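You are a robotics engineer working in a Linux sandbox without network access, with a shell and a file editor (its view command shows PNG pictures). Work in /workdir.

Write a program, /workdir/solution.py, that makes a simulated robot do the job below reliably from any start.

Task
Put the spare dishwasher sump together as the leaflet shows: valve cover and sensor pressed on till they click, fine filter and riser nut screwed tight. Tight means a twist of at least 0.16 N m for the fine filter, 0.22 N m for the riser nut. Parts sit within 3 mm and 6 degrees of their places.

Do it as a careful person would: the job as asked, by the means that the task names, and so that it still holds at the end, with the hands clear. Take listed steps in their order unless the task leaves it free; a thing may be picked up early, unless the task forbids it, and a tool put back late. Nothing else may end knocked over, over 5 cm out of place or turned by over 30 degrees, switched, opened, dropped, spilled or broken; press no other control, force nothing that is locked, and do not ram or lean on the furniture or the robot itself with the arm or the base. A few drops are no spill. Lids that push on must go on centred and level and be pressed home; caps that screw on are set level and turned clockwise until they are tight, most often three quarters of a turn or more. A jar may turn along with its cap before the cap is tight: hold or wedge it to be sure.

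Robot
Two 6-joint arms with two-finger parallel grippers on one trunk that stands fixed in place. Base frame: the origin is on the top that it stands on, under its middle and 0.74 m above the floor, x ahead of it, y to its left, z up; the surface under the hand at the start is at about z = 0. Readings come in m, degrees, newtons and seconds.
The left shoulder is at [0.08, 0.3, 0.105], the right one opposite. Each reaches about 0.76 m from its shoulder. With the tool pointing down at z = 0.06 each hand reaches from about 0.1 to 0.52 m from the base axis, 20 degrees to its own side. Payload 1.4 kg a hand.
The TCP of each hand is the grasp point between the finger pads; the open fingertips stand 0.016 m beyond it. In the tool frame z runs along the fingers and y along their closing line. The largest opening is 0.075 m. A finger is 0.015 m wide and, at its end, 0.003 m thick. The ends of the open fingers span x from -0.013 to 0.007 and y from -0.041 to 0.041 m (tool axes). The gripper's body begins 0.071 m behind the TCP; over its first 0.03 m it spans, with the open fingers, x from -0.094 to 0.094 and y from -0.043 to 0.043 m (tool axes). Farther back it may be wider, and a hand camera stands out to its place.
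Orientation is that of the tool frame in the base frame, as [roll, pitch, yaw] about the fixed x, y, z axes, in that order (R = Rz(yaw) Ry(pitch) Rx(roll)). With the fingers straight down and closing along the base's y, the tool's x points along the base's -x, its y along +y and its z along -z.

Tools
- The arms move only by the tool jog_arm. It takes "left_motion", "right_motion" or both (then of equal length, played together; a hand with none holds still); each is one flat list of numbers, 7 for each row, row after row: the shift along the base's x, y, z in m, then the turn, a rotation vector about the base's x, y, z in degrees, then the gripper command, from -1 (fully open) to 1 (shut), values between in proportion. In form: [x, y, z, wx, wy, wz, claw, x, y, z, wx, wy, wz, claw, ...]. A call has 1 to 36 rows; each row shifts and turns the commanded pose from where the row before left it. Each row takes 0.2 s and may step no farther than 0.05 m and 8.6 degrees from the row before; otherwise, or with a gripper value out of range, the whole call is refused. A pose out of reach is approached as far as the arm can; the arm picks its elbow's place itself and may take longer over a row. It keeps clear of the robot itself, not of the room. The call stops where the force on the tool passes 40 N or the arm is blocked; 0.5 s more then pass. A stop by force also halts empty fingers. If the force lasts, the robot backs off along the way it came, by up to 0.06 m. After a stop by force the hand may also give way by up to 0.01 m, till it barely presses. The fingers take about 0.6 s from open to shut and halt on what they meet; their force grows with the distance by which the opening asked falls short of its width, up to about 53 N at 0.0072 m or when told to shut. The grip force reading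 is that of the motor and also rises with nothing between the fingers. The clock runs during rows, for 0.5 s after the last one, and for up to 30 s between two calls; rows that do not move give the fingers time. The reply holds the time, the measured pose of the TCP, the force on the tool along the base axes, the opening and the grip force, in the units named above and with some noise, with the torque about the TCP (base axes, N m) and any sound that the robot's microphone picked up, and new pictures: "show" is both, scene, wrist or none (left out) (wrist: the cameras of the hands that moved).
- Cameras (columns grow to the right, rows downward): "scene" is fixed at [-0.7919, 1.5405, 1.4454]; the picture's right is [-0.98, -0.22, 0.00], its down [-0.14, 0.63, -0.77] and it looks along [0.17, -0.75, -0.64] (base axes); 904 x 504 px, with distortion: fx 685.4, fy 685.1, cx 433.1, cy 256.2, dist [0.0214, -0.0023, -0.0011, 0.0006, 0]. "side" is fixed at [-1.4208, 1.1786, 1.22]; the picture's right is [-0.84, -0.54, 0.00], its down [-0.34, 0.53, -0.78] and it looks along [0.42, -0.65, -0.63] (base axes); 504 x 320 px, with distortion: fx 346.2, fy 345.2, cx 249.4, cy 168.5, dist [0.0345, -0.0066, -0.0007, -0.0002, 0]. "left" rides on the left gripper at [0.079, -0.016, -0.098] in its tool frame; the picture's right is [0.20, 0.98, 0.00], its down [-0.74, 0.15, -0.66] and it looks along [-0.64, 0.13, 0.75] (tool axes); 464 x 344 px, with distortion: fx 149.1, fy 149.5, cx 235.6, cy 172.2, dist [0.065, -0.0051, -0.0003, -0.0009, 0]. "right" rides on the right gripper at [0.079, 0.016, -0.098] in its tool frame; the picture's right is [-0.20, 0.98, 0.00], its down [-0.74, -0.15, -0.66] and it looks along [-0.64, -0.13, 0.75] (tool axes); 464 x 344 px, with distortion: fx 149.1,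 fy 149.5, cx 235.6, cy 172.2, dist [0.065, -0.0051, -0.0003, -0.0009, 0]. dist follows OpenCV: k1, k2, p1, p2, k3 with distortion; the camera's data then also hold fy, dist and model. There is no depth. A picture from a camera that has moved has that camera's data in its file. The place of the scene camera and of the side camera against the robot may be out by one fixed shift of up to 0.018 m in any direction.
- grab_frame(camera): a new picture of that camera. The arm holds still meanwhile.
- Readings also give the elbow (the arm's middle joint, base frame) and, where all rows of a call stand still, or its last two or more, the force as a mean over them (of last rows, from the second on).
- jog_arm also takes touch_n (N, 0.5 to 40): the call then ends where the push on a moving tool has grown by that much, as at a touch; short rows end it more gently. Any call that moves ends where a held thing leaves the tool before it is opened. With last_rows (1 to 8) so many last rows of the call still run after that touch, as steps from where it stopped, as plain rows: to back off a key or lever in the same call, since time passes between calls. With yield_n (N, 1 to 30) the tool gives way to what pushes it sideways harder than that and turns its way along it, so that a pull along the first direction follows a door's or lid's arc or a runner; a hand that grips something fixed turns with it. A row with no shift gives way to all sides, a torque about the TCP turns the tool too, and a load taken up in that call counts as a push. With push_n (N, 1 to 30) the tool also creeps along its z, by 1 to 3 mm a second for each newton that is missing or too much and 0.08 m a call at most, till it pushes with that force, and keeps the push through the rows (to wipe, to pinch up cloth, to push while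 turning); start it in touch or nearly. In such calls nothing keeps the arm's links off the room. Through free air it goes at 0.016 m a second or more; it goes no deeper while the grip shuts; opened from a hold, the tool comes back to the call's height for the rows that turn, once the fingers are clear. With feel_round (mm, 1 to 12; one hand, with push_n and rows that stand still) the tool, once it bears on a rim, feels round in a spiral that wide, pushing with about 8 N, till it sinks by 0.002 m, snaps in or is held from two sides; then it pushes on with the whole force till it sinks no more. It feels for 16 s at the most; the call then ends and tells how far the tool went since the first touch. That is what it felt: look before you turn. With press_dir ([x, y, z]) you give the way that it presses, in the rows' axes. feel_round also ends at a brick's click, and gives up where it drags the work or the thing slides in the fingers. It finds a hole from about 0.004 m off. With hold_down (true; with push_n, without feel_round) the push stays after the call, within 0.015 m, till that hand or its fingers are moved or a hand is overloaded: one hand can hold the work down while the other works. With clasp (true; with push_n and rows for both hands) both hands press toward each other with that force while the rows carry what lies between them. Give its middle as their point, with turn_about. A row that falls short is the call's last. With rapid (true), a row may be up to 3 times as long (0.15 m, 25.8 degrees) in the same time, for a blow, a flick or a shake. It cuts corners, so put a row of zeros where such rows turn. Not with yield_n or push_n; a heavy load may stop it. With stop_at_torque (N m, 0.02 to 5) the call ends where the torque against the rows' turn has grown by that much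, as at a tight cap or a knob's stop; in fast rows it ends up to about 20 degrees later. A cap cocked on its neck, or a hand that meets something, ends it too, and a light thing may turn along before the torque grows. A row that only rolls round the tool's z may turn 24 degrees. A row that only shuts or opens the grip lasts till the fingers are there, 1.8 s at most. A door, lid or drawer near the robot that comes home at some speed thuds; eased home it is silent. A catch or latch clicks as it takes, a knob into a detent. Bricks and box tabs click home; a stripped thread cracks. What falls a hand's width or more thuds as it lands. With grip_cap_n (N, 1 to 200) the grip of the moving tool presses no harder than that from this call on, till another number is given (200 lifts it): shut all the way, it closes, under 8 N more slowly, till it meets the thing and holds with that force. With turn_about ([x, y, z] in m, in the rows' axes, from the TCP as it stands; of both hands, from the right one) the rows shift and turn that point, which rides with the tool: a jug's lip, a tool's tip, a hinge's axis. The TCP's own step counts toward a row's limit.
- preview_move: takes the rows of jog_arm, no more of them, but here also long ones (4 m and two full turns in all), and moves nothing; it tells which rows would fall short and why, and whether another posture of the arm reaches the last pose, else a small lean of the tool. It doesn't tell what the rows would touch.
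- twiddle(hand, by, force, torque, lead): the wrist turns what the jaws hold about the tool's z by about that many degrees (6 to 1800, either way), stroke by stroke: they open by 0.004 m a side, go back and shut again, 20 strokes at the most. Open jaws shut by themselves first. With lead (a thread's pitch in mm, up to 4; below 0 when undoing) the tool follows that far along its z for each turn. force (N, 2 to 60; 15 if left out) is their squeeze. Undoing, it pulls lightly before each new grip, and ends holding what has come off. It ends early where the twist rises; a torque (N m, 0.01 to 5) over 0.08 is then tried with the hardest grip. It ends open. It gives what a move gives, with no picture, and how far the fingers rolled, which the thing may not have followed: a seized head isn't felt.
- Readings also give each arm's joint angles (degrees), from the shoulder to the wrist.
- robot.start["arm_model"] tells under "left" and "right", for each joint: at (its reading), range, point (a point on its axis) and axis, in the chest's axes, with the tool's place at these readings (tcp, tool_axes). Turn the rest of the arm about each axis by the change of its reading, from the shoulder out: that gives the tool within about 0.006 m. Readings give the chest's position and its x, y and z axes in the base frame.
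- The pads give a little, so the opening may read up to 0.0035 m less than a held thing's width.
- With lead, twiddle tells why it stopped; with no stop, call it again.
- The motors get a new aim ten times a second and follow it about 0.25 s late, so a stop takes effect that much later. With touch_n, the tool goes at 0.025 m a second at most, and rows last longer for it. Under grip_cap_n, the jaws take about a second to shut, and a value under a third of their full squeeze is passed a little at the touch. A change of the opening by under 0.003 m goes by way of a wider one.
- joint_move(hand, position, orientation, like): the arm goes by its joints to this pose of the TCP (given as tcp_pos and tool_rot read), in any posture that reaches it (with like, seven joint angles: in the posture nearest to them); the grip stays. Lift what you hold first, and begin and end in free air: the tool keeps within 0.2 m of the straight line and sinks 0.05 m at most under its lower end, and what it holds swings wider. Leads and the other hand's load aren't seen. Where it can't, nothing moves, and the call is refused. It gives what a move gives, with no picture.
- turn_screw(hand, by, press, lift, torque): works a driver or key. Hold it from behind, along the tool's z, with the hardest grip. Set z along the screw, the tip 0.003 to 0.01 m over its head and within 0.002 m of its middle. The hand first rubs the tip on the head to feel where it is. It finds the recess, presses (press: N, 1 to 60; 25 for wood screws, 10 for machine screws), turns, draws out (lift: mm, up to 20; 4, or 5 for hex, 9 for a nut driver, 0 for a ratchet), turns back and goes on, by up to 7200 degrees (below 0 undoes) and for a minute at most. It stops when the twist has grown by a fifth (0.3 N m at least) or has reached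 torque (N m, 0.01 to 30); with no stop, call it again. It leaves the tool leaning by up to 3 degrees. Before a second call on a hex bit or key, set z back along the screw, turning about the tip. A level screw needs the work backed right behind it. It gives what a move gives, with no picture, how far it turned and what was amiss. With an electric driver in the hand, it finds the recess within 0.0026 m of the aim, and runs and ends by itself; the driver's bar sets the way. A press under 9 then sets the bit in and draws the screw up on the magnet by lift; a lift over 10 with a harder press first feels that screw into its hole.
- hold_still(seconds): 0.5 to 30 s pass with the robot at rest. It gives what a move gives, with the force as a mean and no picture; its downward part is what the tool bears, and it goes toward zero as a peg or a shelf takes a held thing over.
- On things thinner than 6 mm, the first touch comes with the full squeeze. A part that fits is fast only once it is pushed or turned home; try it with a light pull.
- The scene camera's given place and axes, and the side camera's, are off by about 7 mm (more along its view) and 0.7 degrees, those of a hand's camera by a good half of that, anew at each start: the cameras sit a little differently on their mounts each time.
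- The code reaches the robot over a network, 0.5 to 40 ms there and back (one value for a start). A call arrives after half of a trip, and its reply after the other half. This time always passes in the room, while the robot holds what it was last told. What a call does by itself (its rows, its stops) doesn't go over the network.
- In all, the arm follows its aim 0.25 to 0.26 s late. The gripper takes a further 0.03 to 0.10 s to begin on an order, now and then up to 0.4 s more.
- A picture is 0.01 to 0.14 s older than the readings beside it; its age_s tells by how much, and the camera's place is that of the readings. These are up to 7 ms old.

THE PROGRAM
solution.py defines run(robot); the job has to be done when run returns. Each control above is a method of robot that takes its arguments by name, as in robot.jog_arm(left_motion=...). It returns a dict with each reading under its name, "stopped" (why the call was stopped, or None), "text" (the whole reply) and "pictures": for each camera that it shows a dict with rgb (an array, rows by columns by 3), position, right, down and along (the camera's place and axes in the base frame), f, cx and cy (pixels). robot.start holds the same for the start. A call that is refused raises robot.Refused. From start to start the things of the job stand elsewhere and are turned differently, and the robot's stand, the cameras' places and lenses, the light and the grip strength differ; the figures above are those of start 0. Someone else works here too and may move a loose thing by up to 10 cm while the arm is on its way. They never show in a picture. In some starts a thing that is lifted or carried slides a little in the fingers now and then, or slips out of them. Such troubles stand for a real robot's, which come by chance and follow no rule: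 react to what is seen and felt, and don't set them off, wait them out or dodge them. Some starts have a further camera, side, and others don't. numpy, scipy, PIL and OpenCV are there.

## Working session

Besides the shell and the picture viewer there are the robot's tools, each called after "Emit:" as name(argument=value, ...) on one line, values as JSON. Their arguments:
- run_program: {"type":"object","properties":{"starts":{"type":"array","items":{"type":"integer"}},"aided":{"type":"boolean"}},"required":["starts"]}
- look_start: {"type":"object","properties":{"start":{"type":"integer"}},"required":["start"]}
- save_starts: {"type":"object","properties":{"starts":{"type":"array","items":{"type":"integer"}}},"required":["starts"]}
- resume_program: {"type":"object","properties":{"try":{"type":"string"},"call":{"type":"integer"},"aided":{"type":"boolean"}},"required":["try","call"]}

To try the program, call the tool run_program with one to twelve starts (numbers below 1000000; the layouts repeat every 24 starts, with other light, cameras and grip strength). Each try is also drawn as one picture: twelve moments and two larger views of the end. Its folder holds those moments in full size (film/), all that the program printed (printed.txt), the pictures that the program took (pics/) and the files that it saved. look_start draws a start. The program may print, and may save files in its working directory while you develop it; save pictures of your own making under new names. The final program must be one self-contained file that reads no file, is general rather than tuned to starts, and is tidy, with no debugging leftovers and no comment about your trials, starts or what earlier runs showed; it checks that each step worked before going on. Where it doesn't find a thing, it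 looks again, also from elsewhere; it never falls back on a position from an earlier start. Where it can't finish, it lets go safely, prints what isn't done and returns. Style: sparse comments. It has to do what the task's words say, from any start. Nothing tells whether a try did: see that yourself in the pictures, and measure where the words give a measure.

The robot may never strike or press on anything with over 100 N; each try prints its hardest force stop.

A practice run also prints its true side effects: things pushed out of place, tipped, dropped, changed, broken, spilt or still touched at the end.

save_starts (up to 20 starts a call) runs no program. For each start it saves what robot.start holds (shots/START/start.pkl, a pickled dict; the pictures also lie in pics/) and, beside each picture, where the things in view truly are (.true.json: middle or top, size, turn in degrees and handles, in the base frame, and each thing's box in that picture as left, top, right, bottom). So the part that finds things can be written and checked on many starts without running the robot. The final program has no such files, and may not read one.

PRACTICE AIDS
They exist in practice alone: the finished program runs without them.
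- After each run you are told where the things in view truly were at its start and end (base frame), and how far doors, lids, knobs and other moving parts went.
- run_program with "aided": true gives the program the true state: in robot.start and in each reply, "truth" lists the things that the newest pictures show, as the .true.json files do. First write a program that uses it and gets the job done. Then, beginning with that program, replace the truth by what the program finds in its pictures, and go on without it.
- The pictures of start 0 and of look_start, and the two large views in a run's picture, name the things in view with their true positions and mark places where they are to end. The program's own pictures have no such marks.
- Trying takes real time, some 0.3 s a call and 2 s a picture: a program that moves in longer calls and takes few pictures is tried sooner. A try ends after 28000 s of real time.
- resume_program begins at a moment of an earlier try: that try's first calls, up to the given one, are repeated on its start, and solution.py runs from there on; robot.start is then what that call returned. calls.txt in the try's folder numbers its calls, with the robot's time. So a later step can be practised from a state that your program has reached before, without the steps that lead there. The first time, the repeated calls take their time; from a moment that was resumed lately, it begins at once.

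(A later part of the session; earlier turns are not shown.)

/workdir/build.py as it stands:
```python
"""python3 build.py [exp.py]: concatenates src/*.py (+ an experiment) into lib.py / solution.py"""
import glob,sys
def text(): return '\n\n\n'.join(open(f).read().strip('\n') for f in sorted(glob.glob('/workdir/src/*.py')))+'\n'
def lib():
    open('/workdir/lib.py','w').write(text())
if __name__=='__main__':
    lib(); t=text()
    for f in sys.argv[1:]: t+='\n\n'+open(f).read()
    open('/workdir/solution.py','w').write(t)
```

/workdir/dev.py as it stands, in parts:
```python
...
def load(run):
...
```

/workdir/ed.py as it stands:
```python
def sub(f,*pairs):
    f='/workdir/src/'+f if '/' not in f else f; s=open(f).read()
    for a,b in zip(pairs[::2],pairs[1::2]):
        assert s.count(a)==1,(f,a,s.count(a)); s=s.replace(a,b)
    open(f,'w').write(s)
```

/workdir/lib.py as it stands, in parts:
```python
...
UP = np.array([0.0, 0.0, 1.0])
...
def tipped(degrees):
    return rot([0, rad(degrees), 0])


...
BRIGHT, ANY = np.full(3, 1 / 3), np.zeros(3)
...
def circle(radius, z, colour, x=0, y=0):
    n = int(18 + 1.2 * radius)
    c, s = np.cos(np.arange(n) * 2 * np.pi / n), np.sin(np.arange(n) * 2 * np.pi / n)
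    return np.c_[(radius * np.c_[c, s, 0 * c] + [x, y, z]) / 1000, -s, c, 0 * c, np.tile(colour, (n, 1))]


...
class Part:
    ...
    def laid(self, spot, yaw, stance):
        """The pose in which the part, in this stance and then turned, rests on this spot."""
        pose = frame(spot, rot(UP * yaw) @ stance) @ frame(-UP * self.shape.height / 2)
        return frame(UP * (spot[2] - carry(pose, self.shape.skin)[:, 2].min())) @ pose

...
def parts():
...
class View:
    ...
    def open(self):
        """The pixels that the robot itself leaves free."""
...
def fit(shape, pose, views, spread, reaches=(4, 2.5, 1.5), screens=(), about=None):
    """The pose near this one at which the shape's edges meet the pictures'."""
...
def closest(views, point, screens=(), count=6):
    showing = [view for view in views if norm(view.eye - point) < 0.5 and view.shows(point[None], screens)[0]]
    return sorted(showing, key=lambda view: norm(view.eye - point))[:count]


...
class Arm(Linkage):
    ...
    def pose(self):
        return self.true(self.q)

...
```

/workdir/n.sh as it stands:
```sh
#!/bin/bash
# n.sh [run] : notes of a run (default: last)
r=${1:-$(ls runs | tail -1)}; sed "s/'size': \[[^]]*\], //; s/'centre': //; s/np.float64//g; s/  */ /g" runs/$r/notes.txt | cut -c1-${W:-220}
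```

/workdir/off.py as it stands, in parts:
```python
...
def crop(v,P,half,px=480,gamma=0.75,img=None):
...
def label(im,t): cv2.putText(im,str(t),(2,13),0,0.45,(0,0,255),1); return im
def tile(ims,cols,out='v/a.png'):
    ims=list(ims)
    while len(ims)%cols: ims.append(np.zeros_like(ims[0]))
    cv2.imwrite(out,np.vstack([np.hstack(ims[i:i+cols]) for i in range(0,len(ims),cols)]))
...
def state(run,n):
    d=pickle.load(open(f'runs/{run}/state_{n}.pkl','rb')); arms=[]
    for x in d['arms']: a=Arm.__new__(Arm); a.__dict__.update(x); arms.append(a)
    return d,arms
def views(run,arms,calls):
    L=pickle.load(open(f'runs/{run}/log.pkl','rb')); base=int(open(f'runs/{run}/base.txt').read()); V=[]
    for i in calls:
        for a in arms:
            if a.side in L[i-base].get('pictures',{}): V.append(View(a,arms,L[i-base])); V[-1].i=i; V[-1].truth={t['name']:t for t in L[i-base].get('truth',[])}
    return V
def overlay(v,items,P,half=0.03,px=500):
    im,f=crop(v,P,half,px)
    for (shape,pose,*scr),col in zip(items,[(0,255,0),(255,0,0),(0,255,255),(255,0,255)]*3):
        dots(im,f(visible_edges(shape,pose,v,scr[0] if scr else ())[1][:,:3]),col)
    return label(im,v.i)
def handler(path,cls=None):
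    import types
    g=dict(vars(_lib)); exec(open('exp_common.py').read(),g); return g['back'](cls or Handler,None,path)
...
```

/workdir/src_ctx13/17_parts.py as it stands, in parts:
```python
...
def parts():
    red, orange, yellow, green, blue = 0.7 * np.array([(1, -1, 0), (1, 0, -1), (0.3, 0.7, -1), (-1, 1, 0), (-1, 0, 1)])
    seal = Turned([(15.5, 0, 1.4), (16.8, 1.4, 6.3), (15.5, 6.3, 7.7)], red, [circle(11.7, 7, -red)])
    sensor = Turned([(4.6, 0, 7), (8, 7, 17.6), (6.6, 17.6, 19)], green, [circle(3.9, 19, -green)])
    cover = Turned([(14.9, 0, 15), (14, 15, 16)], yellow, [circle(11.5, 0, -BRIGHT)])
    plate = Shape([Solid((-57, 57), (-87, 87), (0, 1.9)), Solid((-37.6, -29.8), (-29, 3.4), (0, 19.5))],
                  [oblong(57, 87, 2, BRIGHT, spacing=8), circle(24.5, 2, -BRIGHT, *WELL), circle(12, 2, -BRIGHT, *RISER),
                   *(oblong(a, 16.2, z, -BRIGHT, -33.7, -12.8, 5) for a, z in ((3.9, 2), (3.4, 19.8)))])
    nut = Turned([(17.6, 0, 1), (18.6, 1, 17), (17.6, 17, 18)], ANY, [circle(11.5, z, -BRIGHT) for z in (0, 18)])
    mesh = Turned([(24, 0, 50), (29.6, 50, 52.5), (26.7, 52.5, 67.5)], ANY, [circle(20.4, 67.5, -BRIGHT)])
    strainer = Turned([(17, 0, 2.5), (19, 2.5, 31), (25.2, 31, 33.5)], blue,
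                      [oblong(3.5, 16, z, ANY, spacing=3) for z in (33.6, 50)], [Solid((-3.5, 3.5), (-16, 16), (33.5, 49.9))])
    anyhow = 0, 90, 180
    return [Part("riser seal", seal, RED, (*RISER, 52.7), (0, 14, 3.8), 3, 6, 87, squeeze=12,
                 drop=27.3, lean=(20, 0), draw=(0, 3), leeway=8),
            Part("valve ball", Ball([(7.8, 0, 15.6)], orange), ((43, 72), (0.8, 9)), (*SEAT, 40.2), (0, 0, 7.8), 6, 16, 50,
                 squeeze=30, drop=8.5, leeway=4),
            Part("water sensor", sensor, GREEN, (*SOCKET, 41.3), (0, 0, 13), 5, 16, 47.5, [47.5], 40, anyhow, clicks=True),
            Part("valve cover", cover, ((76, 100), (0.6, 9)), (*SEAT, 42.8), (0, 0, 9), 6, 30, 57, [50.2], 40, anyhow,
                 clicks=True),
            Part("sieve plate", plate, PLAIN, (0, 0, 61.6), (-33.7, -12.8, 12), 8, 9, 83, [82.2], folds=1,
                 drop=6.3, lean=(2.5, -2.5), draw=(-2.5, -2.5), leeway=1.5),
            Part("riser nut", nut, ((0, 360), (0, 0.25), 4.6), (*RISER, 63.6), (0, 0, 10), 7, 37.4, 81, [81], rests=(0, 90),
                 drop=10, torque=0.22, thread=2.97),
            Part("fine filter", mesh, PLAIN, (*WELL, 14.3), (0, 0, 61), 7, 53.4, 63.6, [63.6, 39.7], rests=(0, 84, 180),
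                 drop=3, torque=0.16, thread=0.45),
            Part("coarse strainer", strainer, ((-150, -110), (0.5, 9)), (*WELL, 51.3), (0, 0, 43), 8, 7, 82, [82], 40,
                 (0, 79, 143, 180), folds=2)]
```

```bash
cd /workdir; W=200 ./n.sh 034_start147 | grep -v " spot " | awk '$1>=150' | awk '{ if ($2=="peck"||$2=="more") {n++; if (n%6==1) print} else print }' | cut -c1-170 | head -120
```

```text
152 press [-0.9 0.4 -3. -6.3 -1.3 0.9] [0.1 1.7 9.3] snap
154 sump 0.86 [-0.3 0.1 -0.5 1.1 1.1 0.3]
154 place water sensor 0.76 [ 0.4 0.3 -0.7 -5.3 1.9 0. ] {[0.256, 0.095, 0.051], 'tilt': 0} 0.96
154 KEEP
157 hover valve cover 0.93 [-0.7 1.1 -0.1 0. -0.1 0. ]
161 down [-1.6 -0.2 -3. -3.8 9.6 4.3]
163 grip 0.0284 34 [ 0.8 -0.1 1.4 5.3 -7.2 -3.1]
165 inhand 0.38 [-0.5 0.3 -0.1 -6.9 -1.4 0.5] 0.0284 (array([-2.4, -0.1, 1.1]), 0)
166 DROP valve cover [ 189.2 -105.9 108.2]
168 TROUBLE valve cover it has slipped out of the fingers
168 KEEP
175 find_sump 0.88 [-0.1 -0.2 -0.8 5.4 -1.7 -3.8]
182 find valve cover (array([ 148.4, -110.1, 8. ]), (0.00018954159525615943))
182 KEEP
185 hover valve cover 0.98 [ 1. 0.2 0.2 -0. 0. -0. ]
187 down [ 0.5 -0.3 -0.1 -2.8 -1.1 -3.7]
188 grip 0.0284 35.1 [ 0.6 -0.9 2.3 -5.9 -3.5 1.6]
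190 inhand 1 [ 0.5 -0.1 -1.5 -8.5 -20.9 -0.1] 0.0284 (array([-3.5, 1.2, -1.5]), 180)
192 inhand 1 [ -0.1 0.3 0.1 7.3 -41.3 0.6] 0.0284 (array([-3.1, 0.3, -1.9]), 179)
192 sump 0.96 [ 0.2 0.9 0.1 -2. 1.9 5.3]
195 peck [ 0.6 0.7 -5.9 9.1 0.6 1.1] [ 1.5 -1.6 12.7]
201 peck [-0.1 -0.1 -5.7 0.8 -1.5 -3.8] [ 3. -1. 13.1]
207 peck [ 0.6 0.7 -5.7 0.4 2.4 -0.1] [ 1.2 0.1 11.5]
213 peck [-0.6 -0.3 -5.5 -7. -2.1 -3.3] [ 1. -1.4 11.8]
219 peck [-0.4 -0.7 -5.4 1.6 -3.9 6.6] [ 0.4 -0.2 13. ]
225 peck [ 0.1 0.1 -5.7 -0.3 0.7 3.3] [ 2.5 -1.2 13.1]
231 peck [ 0.4 0.8 -5.8 3.6 1. -0.4] [ 0.4 -0.4 12.5]
237 peck [-0.3 -0.5 -5.7 -1.8 1.4 1.7] [ 1.7 -1.3 12.3]
238 TROUBLE valve cover it does not go in
238 KEEP
241 inhand 0.81 [ -0.2 0.1 0.2 7.4 -14.9 0.3] 0.0284 (array([-3. , 0.9, -1.5]), 176)
244 setdown [ 0.1 -0. -0.3 -1.7 -2.9 0.3] valve cover {[0.137, 0.061, 0.009], 'tilt': 176}
252 find_sump 0.87 [-1.2 0.2 -0.5 0.5 3. 5.2]
252 KEEP
254 hover valve cover 0.98 [ 0.4 -0.7 0.2 -0.1 0.1 -0. ]
257 down [-0.2 0.8 -0.9 -0.8 0. -0.4]
262 grip 0.0284 34.5 [ 0.3 -0.2 -1.1 1.5 -0.7 1.4]
264 inhand 0.82 [ -0.2 0. -0.8 -0.7 -33.6 -0. ] 0.0284 (array([-4.7, 0.6, -0.6]), 179)
266 inhand 1 [ 0.1 -0.1 -0.7 -5.2 -20.8 -0.3] 0.0284 (array([-4.1, 0.8, -0.9]), 178)
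266 sump 0.95 [ 1.5 0.7 0.4 -2.4 -2.4 1.4]
273 peck [ 0.6 -0.4 -5.4 0.1 -1.7 -1.8] [ 1.4 -0.3 12.7]
279 peck [-0.1 -0.1 -5.6 -2.9 -3.4 1.8] [ 0.8 -0.4 14. ]
285 peck [-1.2 -1. -5.3 -1.8 5.2 1.5] [ 0.5 -0.3 12.3]
291 peck [ 0.9 0.6 -5.4 5.1 7.1 -0.6] [ 1.8 0.6 11.7]
297 peck [-0.3 0.8 -5.5 -0.1 2.2 -0.2] [ 0.4 0.3 11.5]
303 peck [-0.9 0.2 -5.3 -0.5 -4.1 -0. ] [ 0.9 0. 12.2]
309 peck [-0. -0.5 -5.3 3.6 6.2 1.3] [ 1.4 -1.1 12.6]
312 TROUBLE valve cover it does not go in
312 KEEP
315 inhand 0.87 [ 0.2 0.3 -0.1 1. -13.4 0.1] 0.0284 (array([-4. , 0.8, -1. ]), 177)
317 setdown [ 0.2 -0.7 1.9 -1. -1.4 -1.8] valve cover {[0.136, 0.06, 0.009], 'tilt': 176}
324 find_sump 0.82 [ 0.5 0.3 1.1 -1.2 -4.3 -0.4]
324 KEEP
327 hover valve cover 0.95 [ 0.6 -1.2 0.2 -0.1 0.1 -0. ]
329 down [ 0. -0.2 -0. -1.6 -2.3 -0.2]
330 grip 0.0284 34.3 [-0.4 -1.3 1. -3.9 2.4 -1.9]
332 inhand 0.91 [ 0.1 0.6 0.7 1.5 -17.3 -0.4] 0.0284 (array([-3.8, 1.6, 0.7]), 180)
334 inhand 0.94 [ -0.1 -0.1 -0.6 2.5 -39.4 -0. ] 0.0284 (array([-5. , -0.2, 0.1]), 180)
334 sump 0.97 [ 1.2 0.6 -0.6 -2.3 0.1 -0.6]
338 peck [-0.3 0.3 -4.6 3.1 2. -2.4] [ 0.8 -0.4 9.9]
344 peck [-0.4 -0.7 -4.3 -2.5 -2.2 -0.7] [-0.1 -1.3 11.2]
350 peck [ 0.5 0. -4.6 2. 3.4 1.2] [ 2.3 -2.1 10.1]
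356 peck [ 0.9 0.6 -4.6 -1.2 -1.1 1. ] [ 1.5 -0.8 10. ]
362 peck [-0.8 -0.4 -4.3 -2.5 -2.2 -0.7] [ 0.6 -1.3 12. ]
368 peck [-0.7 -0.9 -4.5 0.6 2.3 1.2] [ 1. -2. 10.4]
374 peck [ 0.4 0. -4.7 2. 3.4 -0.5] [ 1.8 -0.9 10.4]
379 TROUBLE valve cover it does not go in
379 KEEP
382 inhand 1 [ -0.3 0.4 0.3 11.1 -30.4 0.4] 0.0284 (array([-3.9, 1.1, 0.2]), 177)
385 setdown [ 0.2 -1.1 0.8 -6.8 -1.3 -0.6] valve cover {[0.136, 0.06, 0.009], 'tilt': 176}
392 find_sump 0.69 [ 0.6 0.1 1. -4. 0.1 1.1]
392 KEEP
395 hover valve cover 0.95 [ 0.3 -0.6 0.3 -0. 0. -0. ]
397 down [ 0.4 0.2 0.1 -1.3 -0.2 9.6]
398 grip 0.0284 34.9 [ 0.5 -0.7 1.3 -7.4 -3.1 4.3]
400 inhand 0.94 [ 0.3 0.8 0.7 -3.4 -14.3 -0.4] 0.0284 (array([-4.5, 0.5, 1. ]), 180)
402 inhand 1 [ 0.1 -0.9 -1.2 -8. -24.3 -0.2] 0.0284 (array([-4.2, 0.3, -0.3]), 179)
402 sump 0.96 [ 0.2 -0. -1.7 1.8 1.1 0.7]
406 peck [-1.9 3.7 -5.3 20.8 8.3 2.7] [ 0.1 1.3 13.3]
412 peck [ 0.4 0.2 -4.9 0.4 -4.4 2. ] [ 1.9 -1.6 12.1]
418 peck [-0.3 0.4 -5.2 -2.8 0.2 -3.3] [ 1. 0.4 11.5]
424 peck [-1.2 0.8 -4.8 -4.3 1.2 1.9] [ 0.9 -0.5 12.5]
430 peck [-1.1 -0.4 -5. 2.1 0.8 0. ] [ 0.4 0. 12.1]
436 peck [ 0.5 0.1 -5.1 2.1 0.9 0. ] [ 1.1 -0.4 11.8]
442 peck [ 0.7 0.4 -4.8 -4.9 -2.6 -1.4] [ 0.8 0.7 12.8]
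448 peck [-0.8 -0.8 -4.9 -1.7 1.5 0.1] [ 0.5 1.1 10.9]
449 TROUBLE valve cover it does not go in
449 KEEP
452 inhand 0.91 [-0.1 0.8 1.1 5.6 -0.1 -0.1] 0.0284 (array([-3.7, 1.2, 0.4]), 178)
454 setdown [ 0.8 -0.5 -0.1 2. -4.5 -5.6] valve cover {[0.137, 0.061, 0.009], 'tilt': 178}
461 find_sump 0.74 [ 0.3 -0.1 -0.2 -0.3 0.9 -1.8]
461 KEEP
464 hover valve cover 0.98 [-0.4 -1. 0.3 -0. 0. -0. ]
467 down [0.8 0.6 0. 0.6 0.7 2.8]
472 grip 0.0281 34.3 [-0.6 0.9 -0. 2.1 1.5 1. ]
474 inhand 0.86 [ 0.3 0.3 0.4 7.3 -27.1 0.5] 0.0281 (array([-4.9, 1.2, 0.1]), 180)
476 inhand 0.94 [ 0.3 -0.2 -0.9 -13.1 -2.3 -1. ] 0.0281 (array([-3.2, 0.8, -0.7]), 178)
476 sump 0.96 [-0.2 -0.1 -1.3 2.5 0.9 3.5]
484 peck [-1.6 1.3 -5.1 1.5 10.4 2.9] [ 0.3 0.5 11.4]
490 peck [-1.1 0.6 -5.2 2.6 3.4 -3.9] [ 0.2 -1. 10.7]
496 peck [-0.7 -0.8 -4.8 0.7 1.9 -2.1] [ 0.3 -0.8 10. ]
502 peck [ 0.3 0.2 -5. 0.2 -1.6 5. ] [-0.4 -0.1 11.1]
508 peck [ 0.7 -0.1 -4.9 -3.2 -1.2 1.4] [ 0.8 0.9 11.5]
514 peck [ 0. -0.7 -5. -1.8 -4.9 5. ] [ 1.1 0.6 11.5]
520 peck [-0.3 -0.4 -5. 2. -1.8 1.5] [-0.2 0.4 11.4]
523 TROUBLE valve cover it does not go in
526 inhand 0.79 [ -0.1 0.2 0.3 8.8 -26.3 1. ] 0.0281 (array([-4. , 0.7, 0.4]), 177)
529 setdown [-0. -1. 1.2 -3.2 1.5 -1.1] valve cover {[0.136, 0.06, 0.009], 'tilt': 177}
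532 END 1788 51
```

```bash
cd /workdir && cat src/15_shapes.py src/35_fit.py src/36_find.py src/20_view.py
```

```text
class Solid:
    """A box, or an upright drum, between these bounds (mm) of a frame."""

    def __init__(self, xs, ys, zs, drum=False, pose=np.eye(4)):
        bounds = np.array([xs, ys, zs], float) / 1000
        self.pose, self.half, self.drum = pose @ frame(bounds.mean(1)), np.ptp(bounds, axis=1) / 2, drum

    def at(self, pose):
        moved = copy(self)
        moved.pose = pose @ self.pose
        return moved

    @property
    def top(self):
        return self.pose[2, 3] + np.abs(self.pose[2, :3]) @ self.half

    def skin(self):
        """Points along the top and bottom edges."""
        around = np.array([(np.cos(a), np.sin(a)) for a in np.arange(16) * np.pi / 8])
        if not self.drum:
            around /= np.abs(around).max(1, keepdims=True)
        return carry(self.pose, np.array([(*p, z) for p in around for z in (-1, 1)]) * self.half)

    def gap(self, P):
        x, y, z = np.moveaxis(np.abs((P - self.pose[:3, 3]) @ self.pose[:3, :3]), -1, 0)
        x, y = (np.hypot(x, y) - self.half[0],) * 2 if self.drum else (x - self.half[0], y - self.half[1])
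        z = z - self.half[2]
        outside = np.maximum(x, 0) ** 2 + np.maximum(z, 0) ** 2 + (0 if self.drum else np.maximum(y, 0) ** 2)
        return np.sqrt(outside) + np.minimum(np.maximum(np.maximum(x, y), z), 0)

    def blocks(self, P, eye, inset=0.0):
        """Whether the lines from these points to the eye pass through, deeper than the inset."""
        P, way, half = (P - self.pose[:3, 3]) @ self.pose[:3, :3], (eye - P) @ self.pose[:3, :3] + 1e-12, self.half - inset
        enter, leave = np.sort((np.array([[-half], [half]]) - P) / way, axis=0)
        if self.drum:
            a, b, c = ((u[:, :2] * v[:, :2]).sum(1, keepdims=True) for u, v in ((way, way), (P, way), (P, P)))
            root = np.sqrt(np.maximum(b * b - a * (c - half[0] ** 2), 0))
            enter[:, :2], leave[:, :2] = (-b - root) / a, (-b + root) / a
        return np.maximum(enter.max(1), 0) < np.minimum(leave.min(1), 1)


class Heap:
    """What rises to this height from the marked cells of the bench."""

    def __init__(self, marked, step, height):
        outside, inside = (cv2.distanceTransform(m.astype(np.uint8), cv2.DIST_L2, 5) for m in (~marked, marked))
        self.away, self.step, self.height = np.clip((outside - inside) * step, -1, 1), step, height

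    def gap(self, P):
        i, j = np.moveaxis(np.round((P[..., :2] - BENCH[0]) / self.step).astype(int), -1, 0)
        away = self.away[np.clip(i, 0, len(self.away) - 1), np.clip(j, 0, self.away.shape[1] - 1)]
        return np.maximum(away, P[..., 2] - self.height)

    def blocks(self, P, eye, inset=0.0):
        share = (0.55 * self.height - P[:, 2:]) / (eye[2] - P[:, 2:])
        return (share[:, 0] > 0) & (self.gap(P + share * (eye - P)) < -inset)


def drum(radius, zs, x=0, y=0):
    return Solid((x - radius, x + radius), (y - radius, y + radius), zs, True)


def fence(outer, inner, zs):
    (a, b), (c, d) = outer, inner
    return [Solid(xs, ys, zs) for xs, ys in (((c, a), (-b, b)), ((-a, -c), (-b, b)),
                                             ((-a, a), (d, b)), ((-a, a), (-b, -d)))]


def nearby(solids, point, reach):
    return [solid for solid in solids if solid.gap(point) < reach]


def gap(solids, P):
    return reduce(np.minimum, (solid.gap(P) for solid in solids), np.full(P.shape[:-1], 1.0))


def hidden(solids, P, eye, lead=0.0, inset=0.0):
    """Which points the solids hide, leaving out the first stretch of the way to the eye."""
    P = P + lead * unit(eye - P)
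    return reduce(np.logical_or, (solid.blocks(P, eye, inset) for solid in solids), np.zeros(len(P), bool))


# An edge is a row: point, direction, and the colour that grows to its left as seen (zeros for any change).
BRIGHT, ANY = np.full(3, 1 / 3), np.zeros(3)


def edges_along(corners, spacing, colour=BRIGHT):
    rows = []
    for a, b in zip(np.array(corners[:-1], float), np.array(corners[1:], float)):
        for t in np.linspace(0.12, 0.88, int(norm(b - a) / spacing) + 2):
            rows.append(np.r_[(a + t * (b - a)) / 1000, unit(b - a), colour])
    return np.array(rows)


def circle(radius, z, colour, x=0, y=0):
    n = int(18 + 1.2 * radius)
    c, s = np.cos(np.arange(n) * 2 * np.pi / n), np.sin(np.arange(n) * 2 * np.pi / n)
    return np.c_[(radius * np.c_[c, s, 0 * c] + [x, y, z]) / 1000, -s, c, 0 * c, np.tile(colour, (n, 1))]


def oblong(a, b, z, colour, x=0, y=0, spacing=12):
    turn = [(1, -1), (1, 1), (-1, 1), (-1, -1), (1, -1)]
    return edges_along([(x + i * a, y + j * b, z) for i, j in turn], spacing, colour)


class Shape:
    """What a thing fills and which edges it shows, in its own frame."""

    def __init__(self, solids, lines=()):
        self.solids = solids
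        self.lines = np.vstack([np.zeros((0, 9)), *lines])
        self.height = max(solid.top for solid in solids)
        self.radius = max(solid.half[:2].max() for solid in solids)
        self.skin = np.vstack([solid.skin() for solid in solids])

    def at(self, pose):
        return [solid.at(pose) for solid in self.solids]

    def outline(self, eye):
        return self.lines[:0]

    def edges(self, eye):
        rows = np.vstack([self.lines, self.outline(eye)])
        return rows[~hidden(self.solids, rows[:, :3], eye, 0.002, 0.0002)]


class Turned(Shape):
    """A stack of drums, each (radius, bottom, top) in mm."""

    def __init__(self, steps, colour, lines=(), extras=()):
        super().__init__([drum(r, zs) for r, *zs in steps] + list(extras), lines)
        self.steps, self.colour = np.array(steps, float), colour
        self.rims = np.vstack([circle(r, z, colour) for r, *zs in steps for z in zs])

    def outline(self, eye):
        rows = [self.rims]
        for (r, low, high), way in product(self.steps, (-1, 1)):
            a = np.arctan2(eye[1], eye[0]) + way * np.arccos(min(1, r / 1000 / norm(eye[:2])))
            rows.append(edges_along([(r * np.cos(a), r * np.sin(a), z) for z in (low, high)], 5, self.colour))
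        rows = np.vstack(rows)
        aside = 0.0004 * unit(cross(eye - rows[:, :3], rows[:, 3:6]))
        left, right = (hidden(self.solids[:len(self.steps)], rows[:, :3] + a, eye, -0.1) for a in (aside, -aside))
        side = left * 1 - right
        rows[:, 3:6] *= side[:, None]
        return rows[side != 0]


class Ball(Turned):
    def edges(self, eye):
        middle = UP * self.radius
        R = Rotation.align_vectors([unit(eye - middle)], [UP])[0].as_matrix()
        rows = circle(1000 * self.radius, 0, self.colour)
        return np.c_[middle + rows[:, :3] @ R.T, rows[:, 3:6] @ R.T, rows[:, 6:]]


WELL, RISER, SEAT, SOCKET = (0, 42), (20, -48), (-28, -12), (-30, -58)
SUMP = Shape(
    [Solid((-62, 62), (-92, 92), (0, 39.5)), *fence((62, 92), (54, 82), (0, 61.5)),
     *fence((62, 92), (58, 88), (0, 65.7)), Solid((62, 120), (-55, 65), (0, 56)), Solid((-88, -62), (-64, -36), (0, 36)),
     drum(10, (0, 81), *RISER), drum(17, (0, 52.3), *RISER), drum(11, (0, 49.3), *SEAT), drum(8.4, (0, 47.3), *SOCKET)],
    [circle(26.8, 39.7, -BRIGHT, *WELL), circle(8.9, 49.3, -BRIGHT, *SEAT), circle(11, 49.3, BRIGHT, *SEAT),
     circle(5.45, 47.3, -BRIGHT, *SOCKET), circle(8.4, 47.3, BRIGHT, *SOCKET), circle(7.3, 81.2, -BRIGHT, *RISER),
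     oblong(62, 92, 65.8, BRIGHT), oblong(58.2, 88.1, 65.8, -BRIGHT), oblong(54, 82.1, 61.6, -BRIGHT)])


TIP = 0.016
# A finger's cuts from the tip up (mm): place along the tool, its back edge, its thickness.
FINGER = np.array([(16, -6, 2.5), (8, -11, 4), (0, -17, 5.5), (-13, -29, 8), (-25, -38, 13), (-38, -48, 19),
                   (-50, -66, 25), (-58, -90, 26), (-72, -90, 26)]) / 1000


def finger_cut(cut, width, way, count=2):
    z, back, thick = cut
    return [(x, way * (width / 2 + y), z) for x in np.linspace(back, 0.006, count) for y in (0, thick)]
def trace(view, rows, reach):
    """Where these edges really lie in the picture, their normals there, and how clear they are."""
    uv = view.project(rows[:, :3])
    along = unit(view.project(rows[:, :3] + 1e-4 * rows[:, 3:6]) - uv)
    normal = along[:, ::-1] * [1, -1]
    steps = np.arange(-reach - 0.5, reach + 0.51, 0.5)
    profile = np.mean([sample(view.colours, (uv + a * along)[:, None] + steps[:, None] * normal[:, None],
                              cv2.INTER_CUBIC) for a in (-0.8, 0, 0.8)], 0)
    change = profile[:, 2:] - profile[:, :-2]
    slope = np.where(rows[:, 6:].any(1)[:, None], np.einsum("nsc,nc->ns", change, rows[:, 6:]),
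                     norm(change, axis=-1) / 1.7)
    peak = np.clip((slope * np.exp(-0.5 * (steps[1:-1] / reach) ** 2)).argmax(1), 1, len(steps) - 4)
    a, b, c = (slope[np.arange(len(rows)), peak + k] for k in (-1, 0, 1))
    shift = 0.25 * (a - c) / np.minimum(a - 2 * b + c, -1e-6)
    clear = np.clip(b / (profile.mean((1, 2)) + 20) / 0.1, 0, 1) ** 2 * (np.abs(shift) < 0.6)
    return uv + (steps[peak + 1] + np.clip(shift, -0.6, 0.6))[:, None] * normal, normal, clear


def visible_edges(shape, pose, view, screens):
    rows = shape.edges(carry(inv(pose), view.eye))
    seen = np.c_[carry(pose, rows[:, :3]), rows[:, 3:6] @ pose[:3, :3].T, rows[:, 6:]]
    keep = view.shows(seen[:, :3], screens)
    return rows[keep, :3], seen[keep]


Fit = namedtuple("Fit", "pose share merit odds")


def fit(shape, pose, views, spread, reaches=(4, 2.5, 1.5), screens=(), about=None):
    """The pose near this one at which the shape's edges meet the pictures'."""
    about = frame(pose[:3, 3]) if about is None else about
    basis, x, start = np.kron(np.eye(2), about[:3, :3]) * spread, np.zeros(6), pose
    basis[:3] += skew(about[:3, 3] - pose[:3, 3]) @ basis[3:]
    for reach in reaches:
        marks = [(view, P, *trace(view, rows, reach)) for view in views
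                 for P, rows in [visible_edges(shape, pose, view, screens)] if len(P)]
        if sum(len(mark[1]) for mark in marks) < 8:
            return Fit(pose, 0.0, -np.inf, -np.inf)
        clear = np.concatenate([mark[-1] for mark in marks])
        for softness in (reach / 2, reach / 4, reach / 4):
            miss, J = [], []
            for view, P, target, normal, _ in marks:
                P = carry(pose, P)
                uv = view.project(P)
                slope = ((view.project(P + 1e-5 * np.eye(3)[:, None]) - uv) * normal).sum(-1).T / 1e-5
                miss.append(((uv - target) * normal).sum(1))
                J.append(np.c_[slope, cross(P - pose[:3, 3], slope)] @ basis)
            miss, J = np.concatenate(miss), np.vstack(J)
            weighted = J.T * clear / (softness ** 2 + miss ** 2) / 2
            x -= np.linalg.solve(weighted @ J + np.eye(6), weighted @ miss + x)
            pose = nudged(start, basis @ x)
    met = (clear > 0.3) & (np.abs(miss) < 0.8)
    odds = (clear * np.log((0.64 + reach ** 2) / (0.64 + np.minimum(miss ** 2, reach ** 2)))).sum() - 0.4 * len(met) - x @ x
    return Fit(pose, met.mean(), met.sum() - 0.4 * len(met), odds)


def top_view(views, grid, image=lambda view: view.colours):
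    """The median of what the views show at these points, and how many show each."""
    layers = []
    for view in views:
        uv = view.project(grid)
        seen = sample(view.open, uv, cv2.INTER_NEAREST, cv2.BORDER_CONSTANT) & (view.pixel_size(grid) < 0.004)
        if seen.any():
            layer = sample(image(view), uv).reshape(grid.shape[:2] + (-1,))
            layers.append(np.where(seen[..., None], layer, np.float32(np.inf)))
    layers = np.sort(layers, axis=0)
    count = np.isfinite(layers[..., :1]).sum(0)
    middle = np.take_along_axis(layers, np.stack([np.maximum(count - 1, 0) // 2, count // 2]), 0).mean(0)
    return np.where(count > 0, middle, 0), count[..., 0]


def search(shape, views, height=0.0, step=0.003):
    """The level pose at which the shape's edges stand out most in the top views."""
    levels, scores = np.round(shape.lines[:, 2] / 0.008), 0
    r = int(norm(shape.lines[:, :2], axis=1).max() / step) + 3
    yaws = rad(np.arange(0, 360, 3))
    for level in np.unique(levels):
        rows = shape.lines[levels == level]
        grid = lattice(*BENCH, step, height + rows[:, 2].mean())
        layer = np.log(top_view(views, grid)[0] @ BRIGHT + 20).astype(np.float32)
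        slopes = np.dstack([np.tanh(g / 0.1) for g in np.gradient(blur(layer, 0.8))])
        slopes, found = np.pad(slopes, ((r, r), (r, r), (0, 0))), np.zeros((len(yaws),) + layer.shape, np.float32)
        for total, yaw in zip(found, yaws):
            R = rot(UP * yaw)
            places = np.round(rows[:, :3] @ R.T / step).astype(int) + r
            lefts = cross(UP, rows[:, 3:6] @ R.T) * rows[:, 6:].sum(1, keepdims=True)
            kernel = np.zeros((2 * r + 1, 2 * r + 1, 2), np.float32)
            np.add.at(kernel, (places[:, 0], places[:, 1]), lefts[:, :2])
            total += cv2.matchTemplate(slopes, kernel, cv2.TM_CCORR)
        scores = scores + found
    k, i, j = np.unravel_index(scores.argmax(), scores.shape)
    return flat((*grid[i, j, :2], height), yaws[k])
def closest(views, point, screens=(), count=6):
    showing = [view for view in views if norm(view.eye - point) < 0.5 and view.shows(point[None], screens)[0]]
    return sorted(showing, key=lambda view: norm(view.eye - point))[:count]


def coverage(views, grid, paint):
    """How much of what the views show at these points has this paint."""
    painted = total = np.zeros(grid.shape[:-1])
    for view in views:
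        uv = view.project(grid)
        weight = sample(view.open, uv, cv2.INTER_NEAREST, cv2.BORDER_CONSTANT) / np.maximum(view.pixel_size(grid), 0.002) ** 2
        painted, total = painted + weight * sample(view.paint(*paint), uv), total + weight
    return (painted / (total + 2e4)).astype(np.float32)


def morphed(marked, *steps):
    """The mask after growing (above 0) or shrinking by each of these numbers of cells."""
    marked = marked.astype(np.uint8)
    for cells in steps:
        disc = cv2.getStructuringElement(cv2.MORPH_ELLIPSE, (2 * abs(cells) + 1,) * 2)
        marked = (cv2.dilate if cells > 0 else cv2.erode)(marked, disc)
    return marked > 0


def outlines(marked):
    return cv2.findContours(marked.T.astype(np.uint8), cv2.RETR_EXTERNAL, cv2.CHAIN_APPROX_NONE)[0]


def walls(views, known):
    """The walls and the leaflet: the broad colourless things behind the work."""
    grid = lattice(*BENCH, 0.004)
    plain = (coverage(views, grid, ((0, 360), (0.2, 9))) < 0.5) & (gap(known, grid + 0.02 * UP) > 0.03)
    behind = np.cumprod(morphed(plain, 2, -14, 12)[::-1], 0)[::-1] * (grid[..., 0] > 0.12)
    return Heap(morphed(morphed(behind, 5) & plain, 2), 0.004, 1.0)


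def cloth(views, paint):
    dyed = morphed(coverage(views, lattice(*BENCH, 0.003, 0.03), paint) > 0.35, -1, 5, -4)
    broad = [line[..., ::-1].copy() for line in outlines(dyed) if cv2.contourArea(line) > 300]
    marked = cv2.drawContours(np.zeros(dyed.shape, np.uint8), broad, -1, 1, cv2.FILLED)
    return Heap(morphed(marked, 9, -8), 0.003, 0.065)


def tray(views, paint):
    """The pose of the tray that has this paint, if it shows."""
    grid = lattice(*BENCH, 0.002, 0.012)
    for line in outlines(morphed(coverage(views, grid, paint) > 0.45, -1, 3, -2)):
        middle, size, turn = cv2.minAreaRect(line)
        if 85 < min(size) and max(size) < 130:
            return flat((*0.002 * np.array(middle) + BENCH[0], 0), wrap(rad(turn), np.pi / 2))


def blobs(part, views, grid, known):
    """The spots of the grid, clear of the known things, over which the part's paint makes the best blots of its size."""
    radius, ring = part.shape.radius, part.paint in (RED, PLAIN)
    apart = norm(lattice((-20, -20), (21, 21), 1), axis=-1) * (grid[1, 0, 0] - grid[0, 0, 0])
    inside = (apart < 0.9 * radius) & (apart >= 0.65 * radius * ring)
    around = (apart > radius + 0.004) & (apart < radius + 0.014) | (apart < 0.45 * radius * (part.paint is RED))
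    painted = coverage(views, grid + UP * part.shape.height * (0.9 if ring else 0.6), part.paint)
    score = cv2.filter2D(painted, -1, inside / inside.sum() - around / around.sum(), borderType=cv2.BORDER_REPLICATE)
    peaks = (score == cv2.dilate(score, np.ones((11, 11), np.uint8))) & (score > 0.15)
    points = grid[peaks][np.argsort(-score[peaks])]
    return points[gap(known, points + 0.01 * UP) > 0.004]


def painted(part, pose, views, screens):
    """The share of the part's side that shows its paint."""
    turn = np.linspace(0, 2 * np.pi, 12, endpoint=False)
    P = np.vstack([np.c_[0.8 * r * np.cos(turn), 0.8 * r * np.sin(turn), 0 * turn + (low + high) / 2]
                   for r, low, high in part.shape.steps / 1000])
    P = carry(pose, P)
    shares = [sample(view.paint(*part.paint), view.project(P)[None])[0, view.shows(P, screens)] for view in views]
    return np.concatenate(shares + [[0]]).mean()


def stance(part, spot, views, screens, leeway, tilts):
    """How the part stands, lies or leans at about this spot; in doubt, upright."""
    shape, fits, sway = part.shape, [], 0.03 if tilts is part.rests else 0.25
    body = shape if part.folds > 2 else Turned(shape.steps, shape.colour)
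    step, reaches = (20, (8, 5, 3, 1.5)) if shape.height > 0.03 else (40, (6, 3, 2, 1.5))
    for tilt in tilts:
        spread = [0.006, 0.006, leeway, sway, sway, 0.3 * (0 < tilt < 180)]
        fits += [fit(body, part.laid(spot, yaw, tipped(tilt)), views, spread, reaches, screens)
                 for yaw in rad(range(0, 360 if tilt % 180 else 1, step))]
    # a part on its head shows so plain an outline that a middling match means nothing
    fits = [found for found in fits if found.pose[2, 2] > -0.9 or found.share > 0.65]
    pose = max(fits, key=lambda found: found.merit * (1.3 if found.pose[2, 2] > 0.8 and found.merit > 0 else 1)).pose
    if part.folds == 2:
        fits = [fit(shape, pose @ flat((0, 0, 0), spin), views, [0.0005] * 3 + [0.01] * 3, (1.5,), screens)
                for spin in rad(range(0, 180, 6))]
        pose = max(fits, key=lambda found: found.merit).pose
    return fit(shape, pose, views, [0.003, 0.003, leeway, 0.05, 0.05, 0.03], (2, 1.5), screens)
def camera_pose(picture):
    return frame(picture["position"], mended(np.transpose([picture[k] for k in ("right", "down", "along")])))


def tints(colours):
    """Red against green and green against blue, in each pixel."""
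    return -np.diff(np.log(blur(colours, 1.0) + 4))


def colour_cast(picture):
    """The tints that this picture gives to grey things."""
    colours = np.asarray(picture["rgb"], np.float32)
    grey = (norm(tints(colours), axis=-1) < 0.28) & (np.abs(colours.mean(-1) - 130) < 85)
    return np.median(tints(colours)[grey], axis=0) if grey.mean() > 0.1 else np.zeros(2, np.float32)


class View:
    """A hand camera's picture, with the pose that it was truly taken from."""

    def __init__(self, arm, arms, reply):
        picture = reply["pictures"][arm.side]
        self.arm, self.q, self.width = arm, arm.angles(reply), reply[arm.side + "_grip_width"]
        self.others = [(other, other.angles(reply)) for other in arms if other is not arm]
        self.colours = np.asarray(picture["rgb"], np.float32)
        self.focus = np.array([picture["f"], picture.get("fy", picture["f"])])
        self.centre = np.array([picture["cx"], picture["cy"]])
        self.dist = np.array(picture.get("dist", np.zeros(5)), float)
        self.slop = np.zeros(6)
        self.update()

    def update(self):
        self.pose = nudged(self.arm.true(self.q) @ self.arm.mount, self.slop)
        self.hand = self.pose @ inv(self.arm.mount)
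        self.eye = self.pose[:3, 3]

    def local(self, P):
        return (P - self.eye) @ self.pose[:3, :3]

    def pixels(self, X):
        k1, k2, p1, p2, _ = self.dist
        depth = np.maximum(X[..., 2], 0.38 * np.hypot(X[..., 0], X[..., 1]))
        x, y = X[..., 0] / depth, X[..., 1] / depth
        r2 = x * x + y * y
        k = 1 + k1 * r2 + k2 * r2 * r2
        return np.stack([x * k + 2 * p1 * x * y + p2 * (r2 + 2 * x * x),
                         y * k + 2 * p2 * x * y + p1 * (r2 + 2 * y * y)], -1) * self.focus + self.centre

    def project(self, P):
        return self.pixels(self.local(np.asarray(P)))

    def shows(self, P, screens=()):
        """Which of these points neither the robot nor these solids hide."""
        uv = self.project(P)
        seen = sample(self.open, uv[None], cv2.INTER_NEAREST, cv2.BORDER_CONSTANT)[0] if len(P) else np.zeros(0)
        return (seen > 0) & (self.local(P)[:, 2] > 0.02) & ~hidden(screens, P, self.eye, 0.003)

    def pixel_size(self, P):
        """How much of a level surface one pixel covers at these points."""
        X = self.local(P)
        size = X[..., 2] * norm(X, axis=-1) / np.maximum(self.eye[2] - P[..., 2], 1e-3) / self.focus[0]
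        return np.where(X[..., 2] > 0.02, size, np.inf)

    @cached_property
    def open(self):
        """The pixels that the robot itself leaves free."""
        free = np.zeros(self.colours.shape[:2], np.uint8)
        free[3:-3, 3:-3] = 1
        hulls = [finger_cut(a, self.width, way) + finger_cut(b, self.width, way)
                 for a, b in zip(FINGER, FINGER[1:]) for way in (-1, 1)]
        for hull in hulls + [list(product((-0.09, 0.008), (-0.06, 0.06), (-0.063, -0.14)))]:
            cv2.fillConvexPoly(free, cv2.convexHull(self.project(carry(self.hand, hull)).round().astype(np.int32)), 0)
        balls = [ball for arm, q in self.others for ball in zip(*arm.body(q, 0.075))]
        balls += [(foot + UP * z, 0.056) for foot in (self.arm.foot, 0 * UP, self.arm.foot * [1, -1, 1]) for z in (0.02, 0.07, 0.12)]
        for middle, radius in balls + list(zip(*self.arm.body(self.q, self.width)))[:5]:
            uv = self.local(middle + max(radius, 0.008) * SPHERE)
            uv = self.pixels(uv[uv[:, 2] > 0.01])
            if len(uv) > 2:
                cv2.fillConvexPoly(free, cv2.convexHull(uv.astype(np.int32)), 0)
        return cv2.erode(free, np.ones((3, 3), np.uint8))

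    @cached_property
    def light(self):
        return np.log(self.colours.mean(-1) + 8)

    @cached_property
    def tints(self):
        return cv2.split(tints(self.colours) - self.arm.cast)

    def paint(self, hues, depths, lightest=9):
        """The pixels whose hue (degrees) and depth of colour lie in these ranges."""
        depth, hue = cv2.cartToPolar(*self.tints, angleInDegrees=True)
        return (((hue - hues[0]) % 360 <= hues[1] - hues[0]) & (depth >= depths[0]) & (depth < depths[1])
                & (self.light < lightest)).astype(np.float32)

    @cached_property
    def wood(self):
        a, b = self.tints
        brown = (a > 0.25) & (a < 0.95) & (b > 0.12) & (b < 0.9) & (a < 2.2 * b + 0.1) & (b < 1.35 * a)
        return cv2.erode((brown & (self.light > 3.3)).astype(np.uint8), np.ones((5, 5), np.uint8))


def lattice(low, high, step, z=0.0):
    xs, ys = np.arange(low[0], high[0], step), np.arange(low[1], high[1], step)
    return np.stack(np.broadcast_arrays(xs[:, None], ys[None, :], z), -1)
```

```bash
cd /workdir && cat > t85.py <<'E'
from off import *
run='034_start147'; d,arms=state(run,182); V=views(run,arms,range(169,186)); ims=[]
P=np.array([0.1484,-0.1101,0.008])
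for v in V:
    if norm(v.eye-P)<0.3: ims.append(label(crop(v,P,0.03,240)[0],v.i))
V=views(run,arms,range(155,160)); P=np.array([0.258,-0.154,0.012])
for v in V: ims.append(label(crop(v,P,0.03,240)[0],v.i))
tile(ims,5)
E
python3 t85.py
```

```text
(no output)
```

View /workdir/v/a.png

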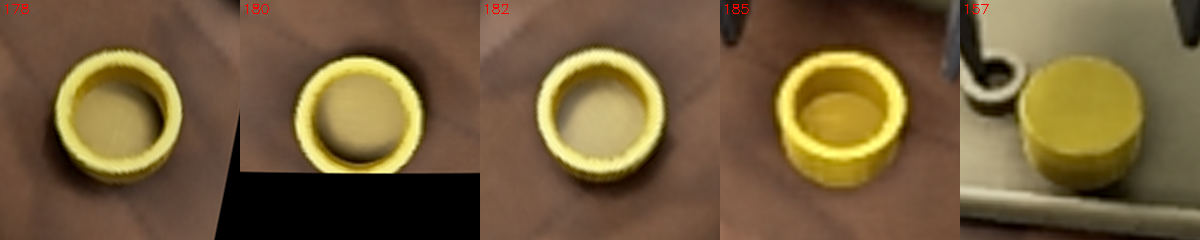

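```bash
cd /workdir && cat > t86.py <<'E'
from off import *
np.set_printoptions(precision=2)
run='034_start147'; S=handler(f'runs/{run}/state_182.pkl',Job); V=views(run,S.arms,range(176,183)); part=S.parts[3]
P=np.array([0.1484,-0.1101,0.0]); near=closest(V,P+UP*0.016); ims=[]
for tilt in (0,180):
    f=fit(part.shape,part.laid(P,0,tipped(tilt)),near,[0.006,0.006,0.001,0.03,0.03,0],(6,3,2,1.5)); print(tilt,f.share,f.merit,f.odds,1000*f.pose[:3,3])
    ims+=[overlay(v,[(part.shape,f.pose)],P+UP*0.008,0.025,300) for v in near]
tile(ims,len(near))
E
python3 t86.py; W=200 ./n.sh 034_start147 | grep "spot valve cover"
```

```text
0 0.9448818897637795 69.19999999999999 112.6685718759896 [ 148.4 -110.1    2.6]
180 0.5420560747663551 30.39999999999999 78.11670548483235 [ 148.7 -110.    17.6]
50 spot valve cover 0 [ 260. -156. 4.] 0.85 0.93 0.9988
182 spot valve cover 0 [ 149. -108. 0.] 0.94 0.96 0.9996
```

View /workdir/v/a.png

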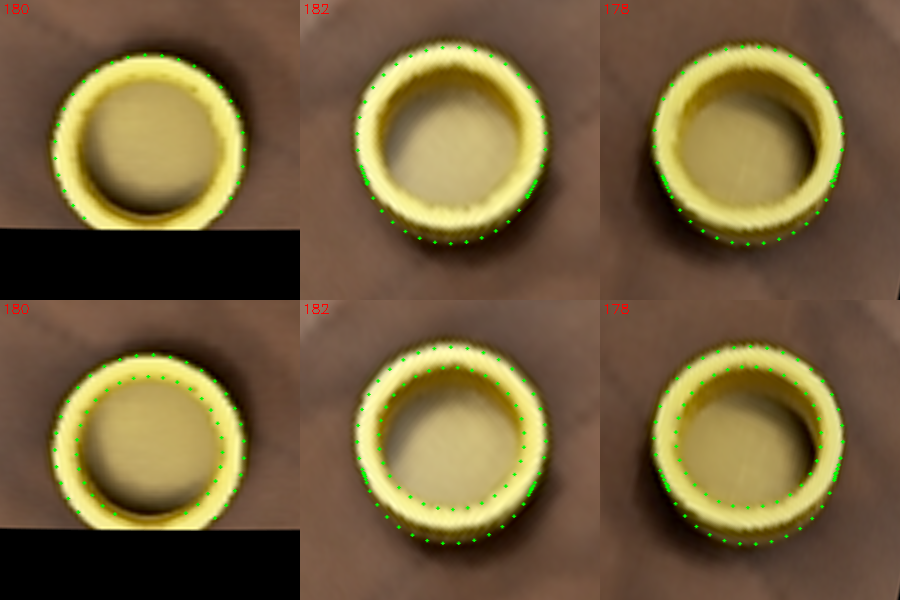

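```bash
cd /workdir && python3 - <<'E'
from ed import sub
sub('17_parts.py','yellow, [circle(11.5, 0, -BRIGHT)])','yellow, [circle(11.5, 0, BRIGHT)])',
'[circle(11.5, z, -BRIGHT) for z in (0, 18)]','[circle(11.5, 0, BRIGHT), circle(11.5, 18, -BRIGHT)]')
E
python3 t86.py; cat > t87.py <<'E'
import pickle,glob,sys,numpy as np
for d in sorted(sum([glob.glob(f'runs/{p}_*') for p in sys.argv[1:]],[])):
    try: L=pickle.load(open(d+'/log.pkl','rb')); C=pickle.load(open(d+'/calls.pkl','rb'))
    except Exception: continue
    g=None; held=0
    for n in range(1,len(L)):
        if 'grip_cap_n' in C[n][1]: g=n; side='left' if 'left_motion' in C[n][1] else 'right'
        if 'left the tool' in (L[n]['stopped'] or '') and g:
            print(d[5:],n,'calls since grip',n-g,'s %.1f'%(L[n]['t']-L[g]['t']),'w %.1f'%(1000*L[g][side+'_grip_width']),'from',np.round(L[g][side+'_tcp_pos'],2),'at',np.round(L[n][side+'_tcp_pos'],2)); g=None
E
python3 t87.py 024 025 027 028 029 030 031 032 033 034
```

```text
0 0.9448818897637795 69.19999999999999 112.6685718759896 [ 148.4 -110.1    2.6]
180 0.9116279069767442 110.0 186.14547118923264 [ 148.7 -110.    17.7]
028_start52 434 calls since grip 3 s 4.3 w 6.9 from [0.12 0.11 0.06] at [0.2  0.18 0.14]
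029_start72 366 calls since grip 4 s 7.6 w 7.0 from [ 0.37 -0.16  0.06] at [0.14 0.04 0.1 ]
030_start87 344 calls since grip 2 s 2.4 w 47.6 from [ 0.33 -0.26  0.07] at [ 0.33 -0.26  0.1 ]
030_start90 457 calls since grip 0 s 0.0 w 0.0 from [0.41 0.05 0.05] at [0.41 0.05 0.05]
033_start110 108 calls since grip 1 s 1.9 w 32.3 from [0.32 0.11 0.08] at [0.32 0.11 0.11]
033_start122 169 calls since grip 3 s 4.6 w 9.3 from [0.28 0.53 0.04] at [0.28 0.5  0.12]
```

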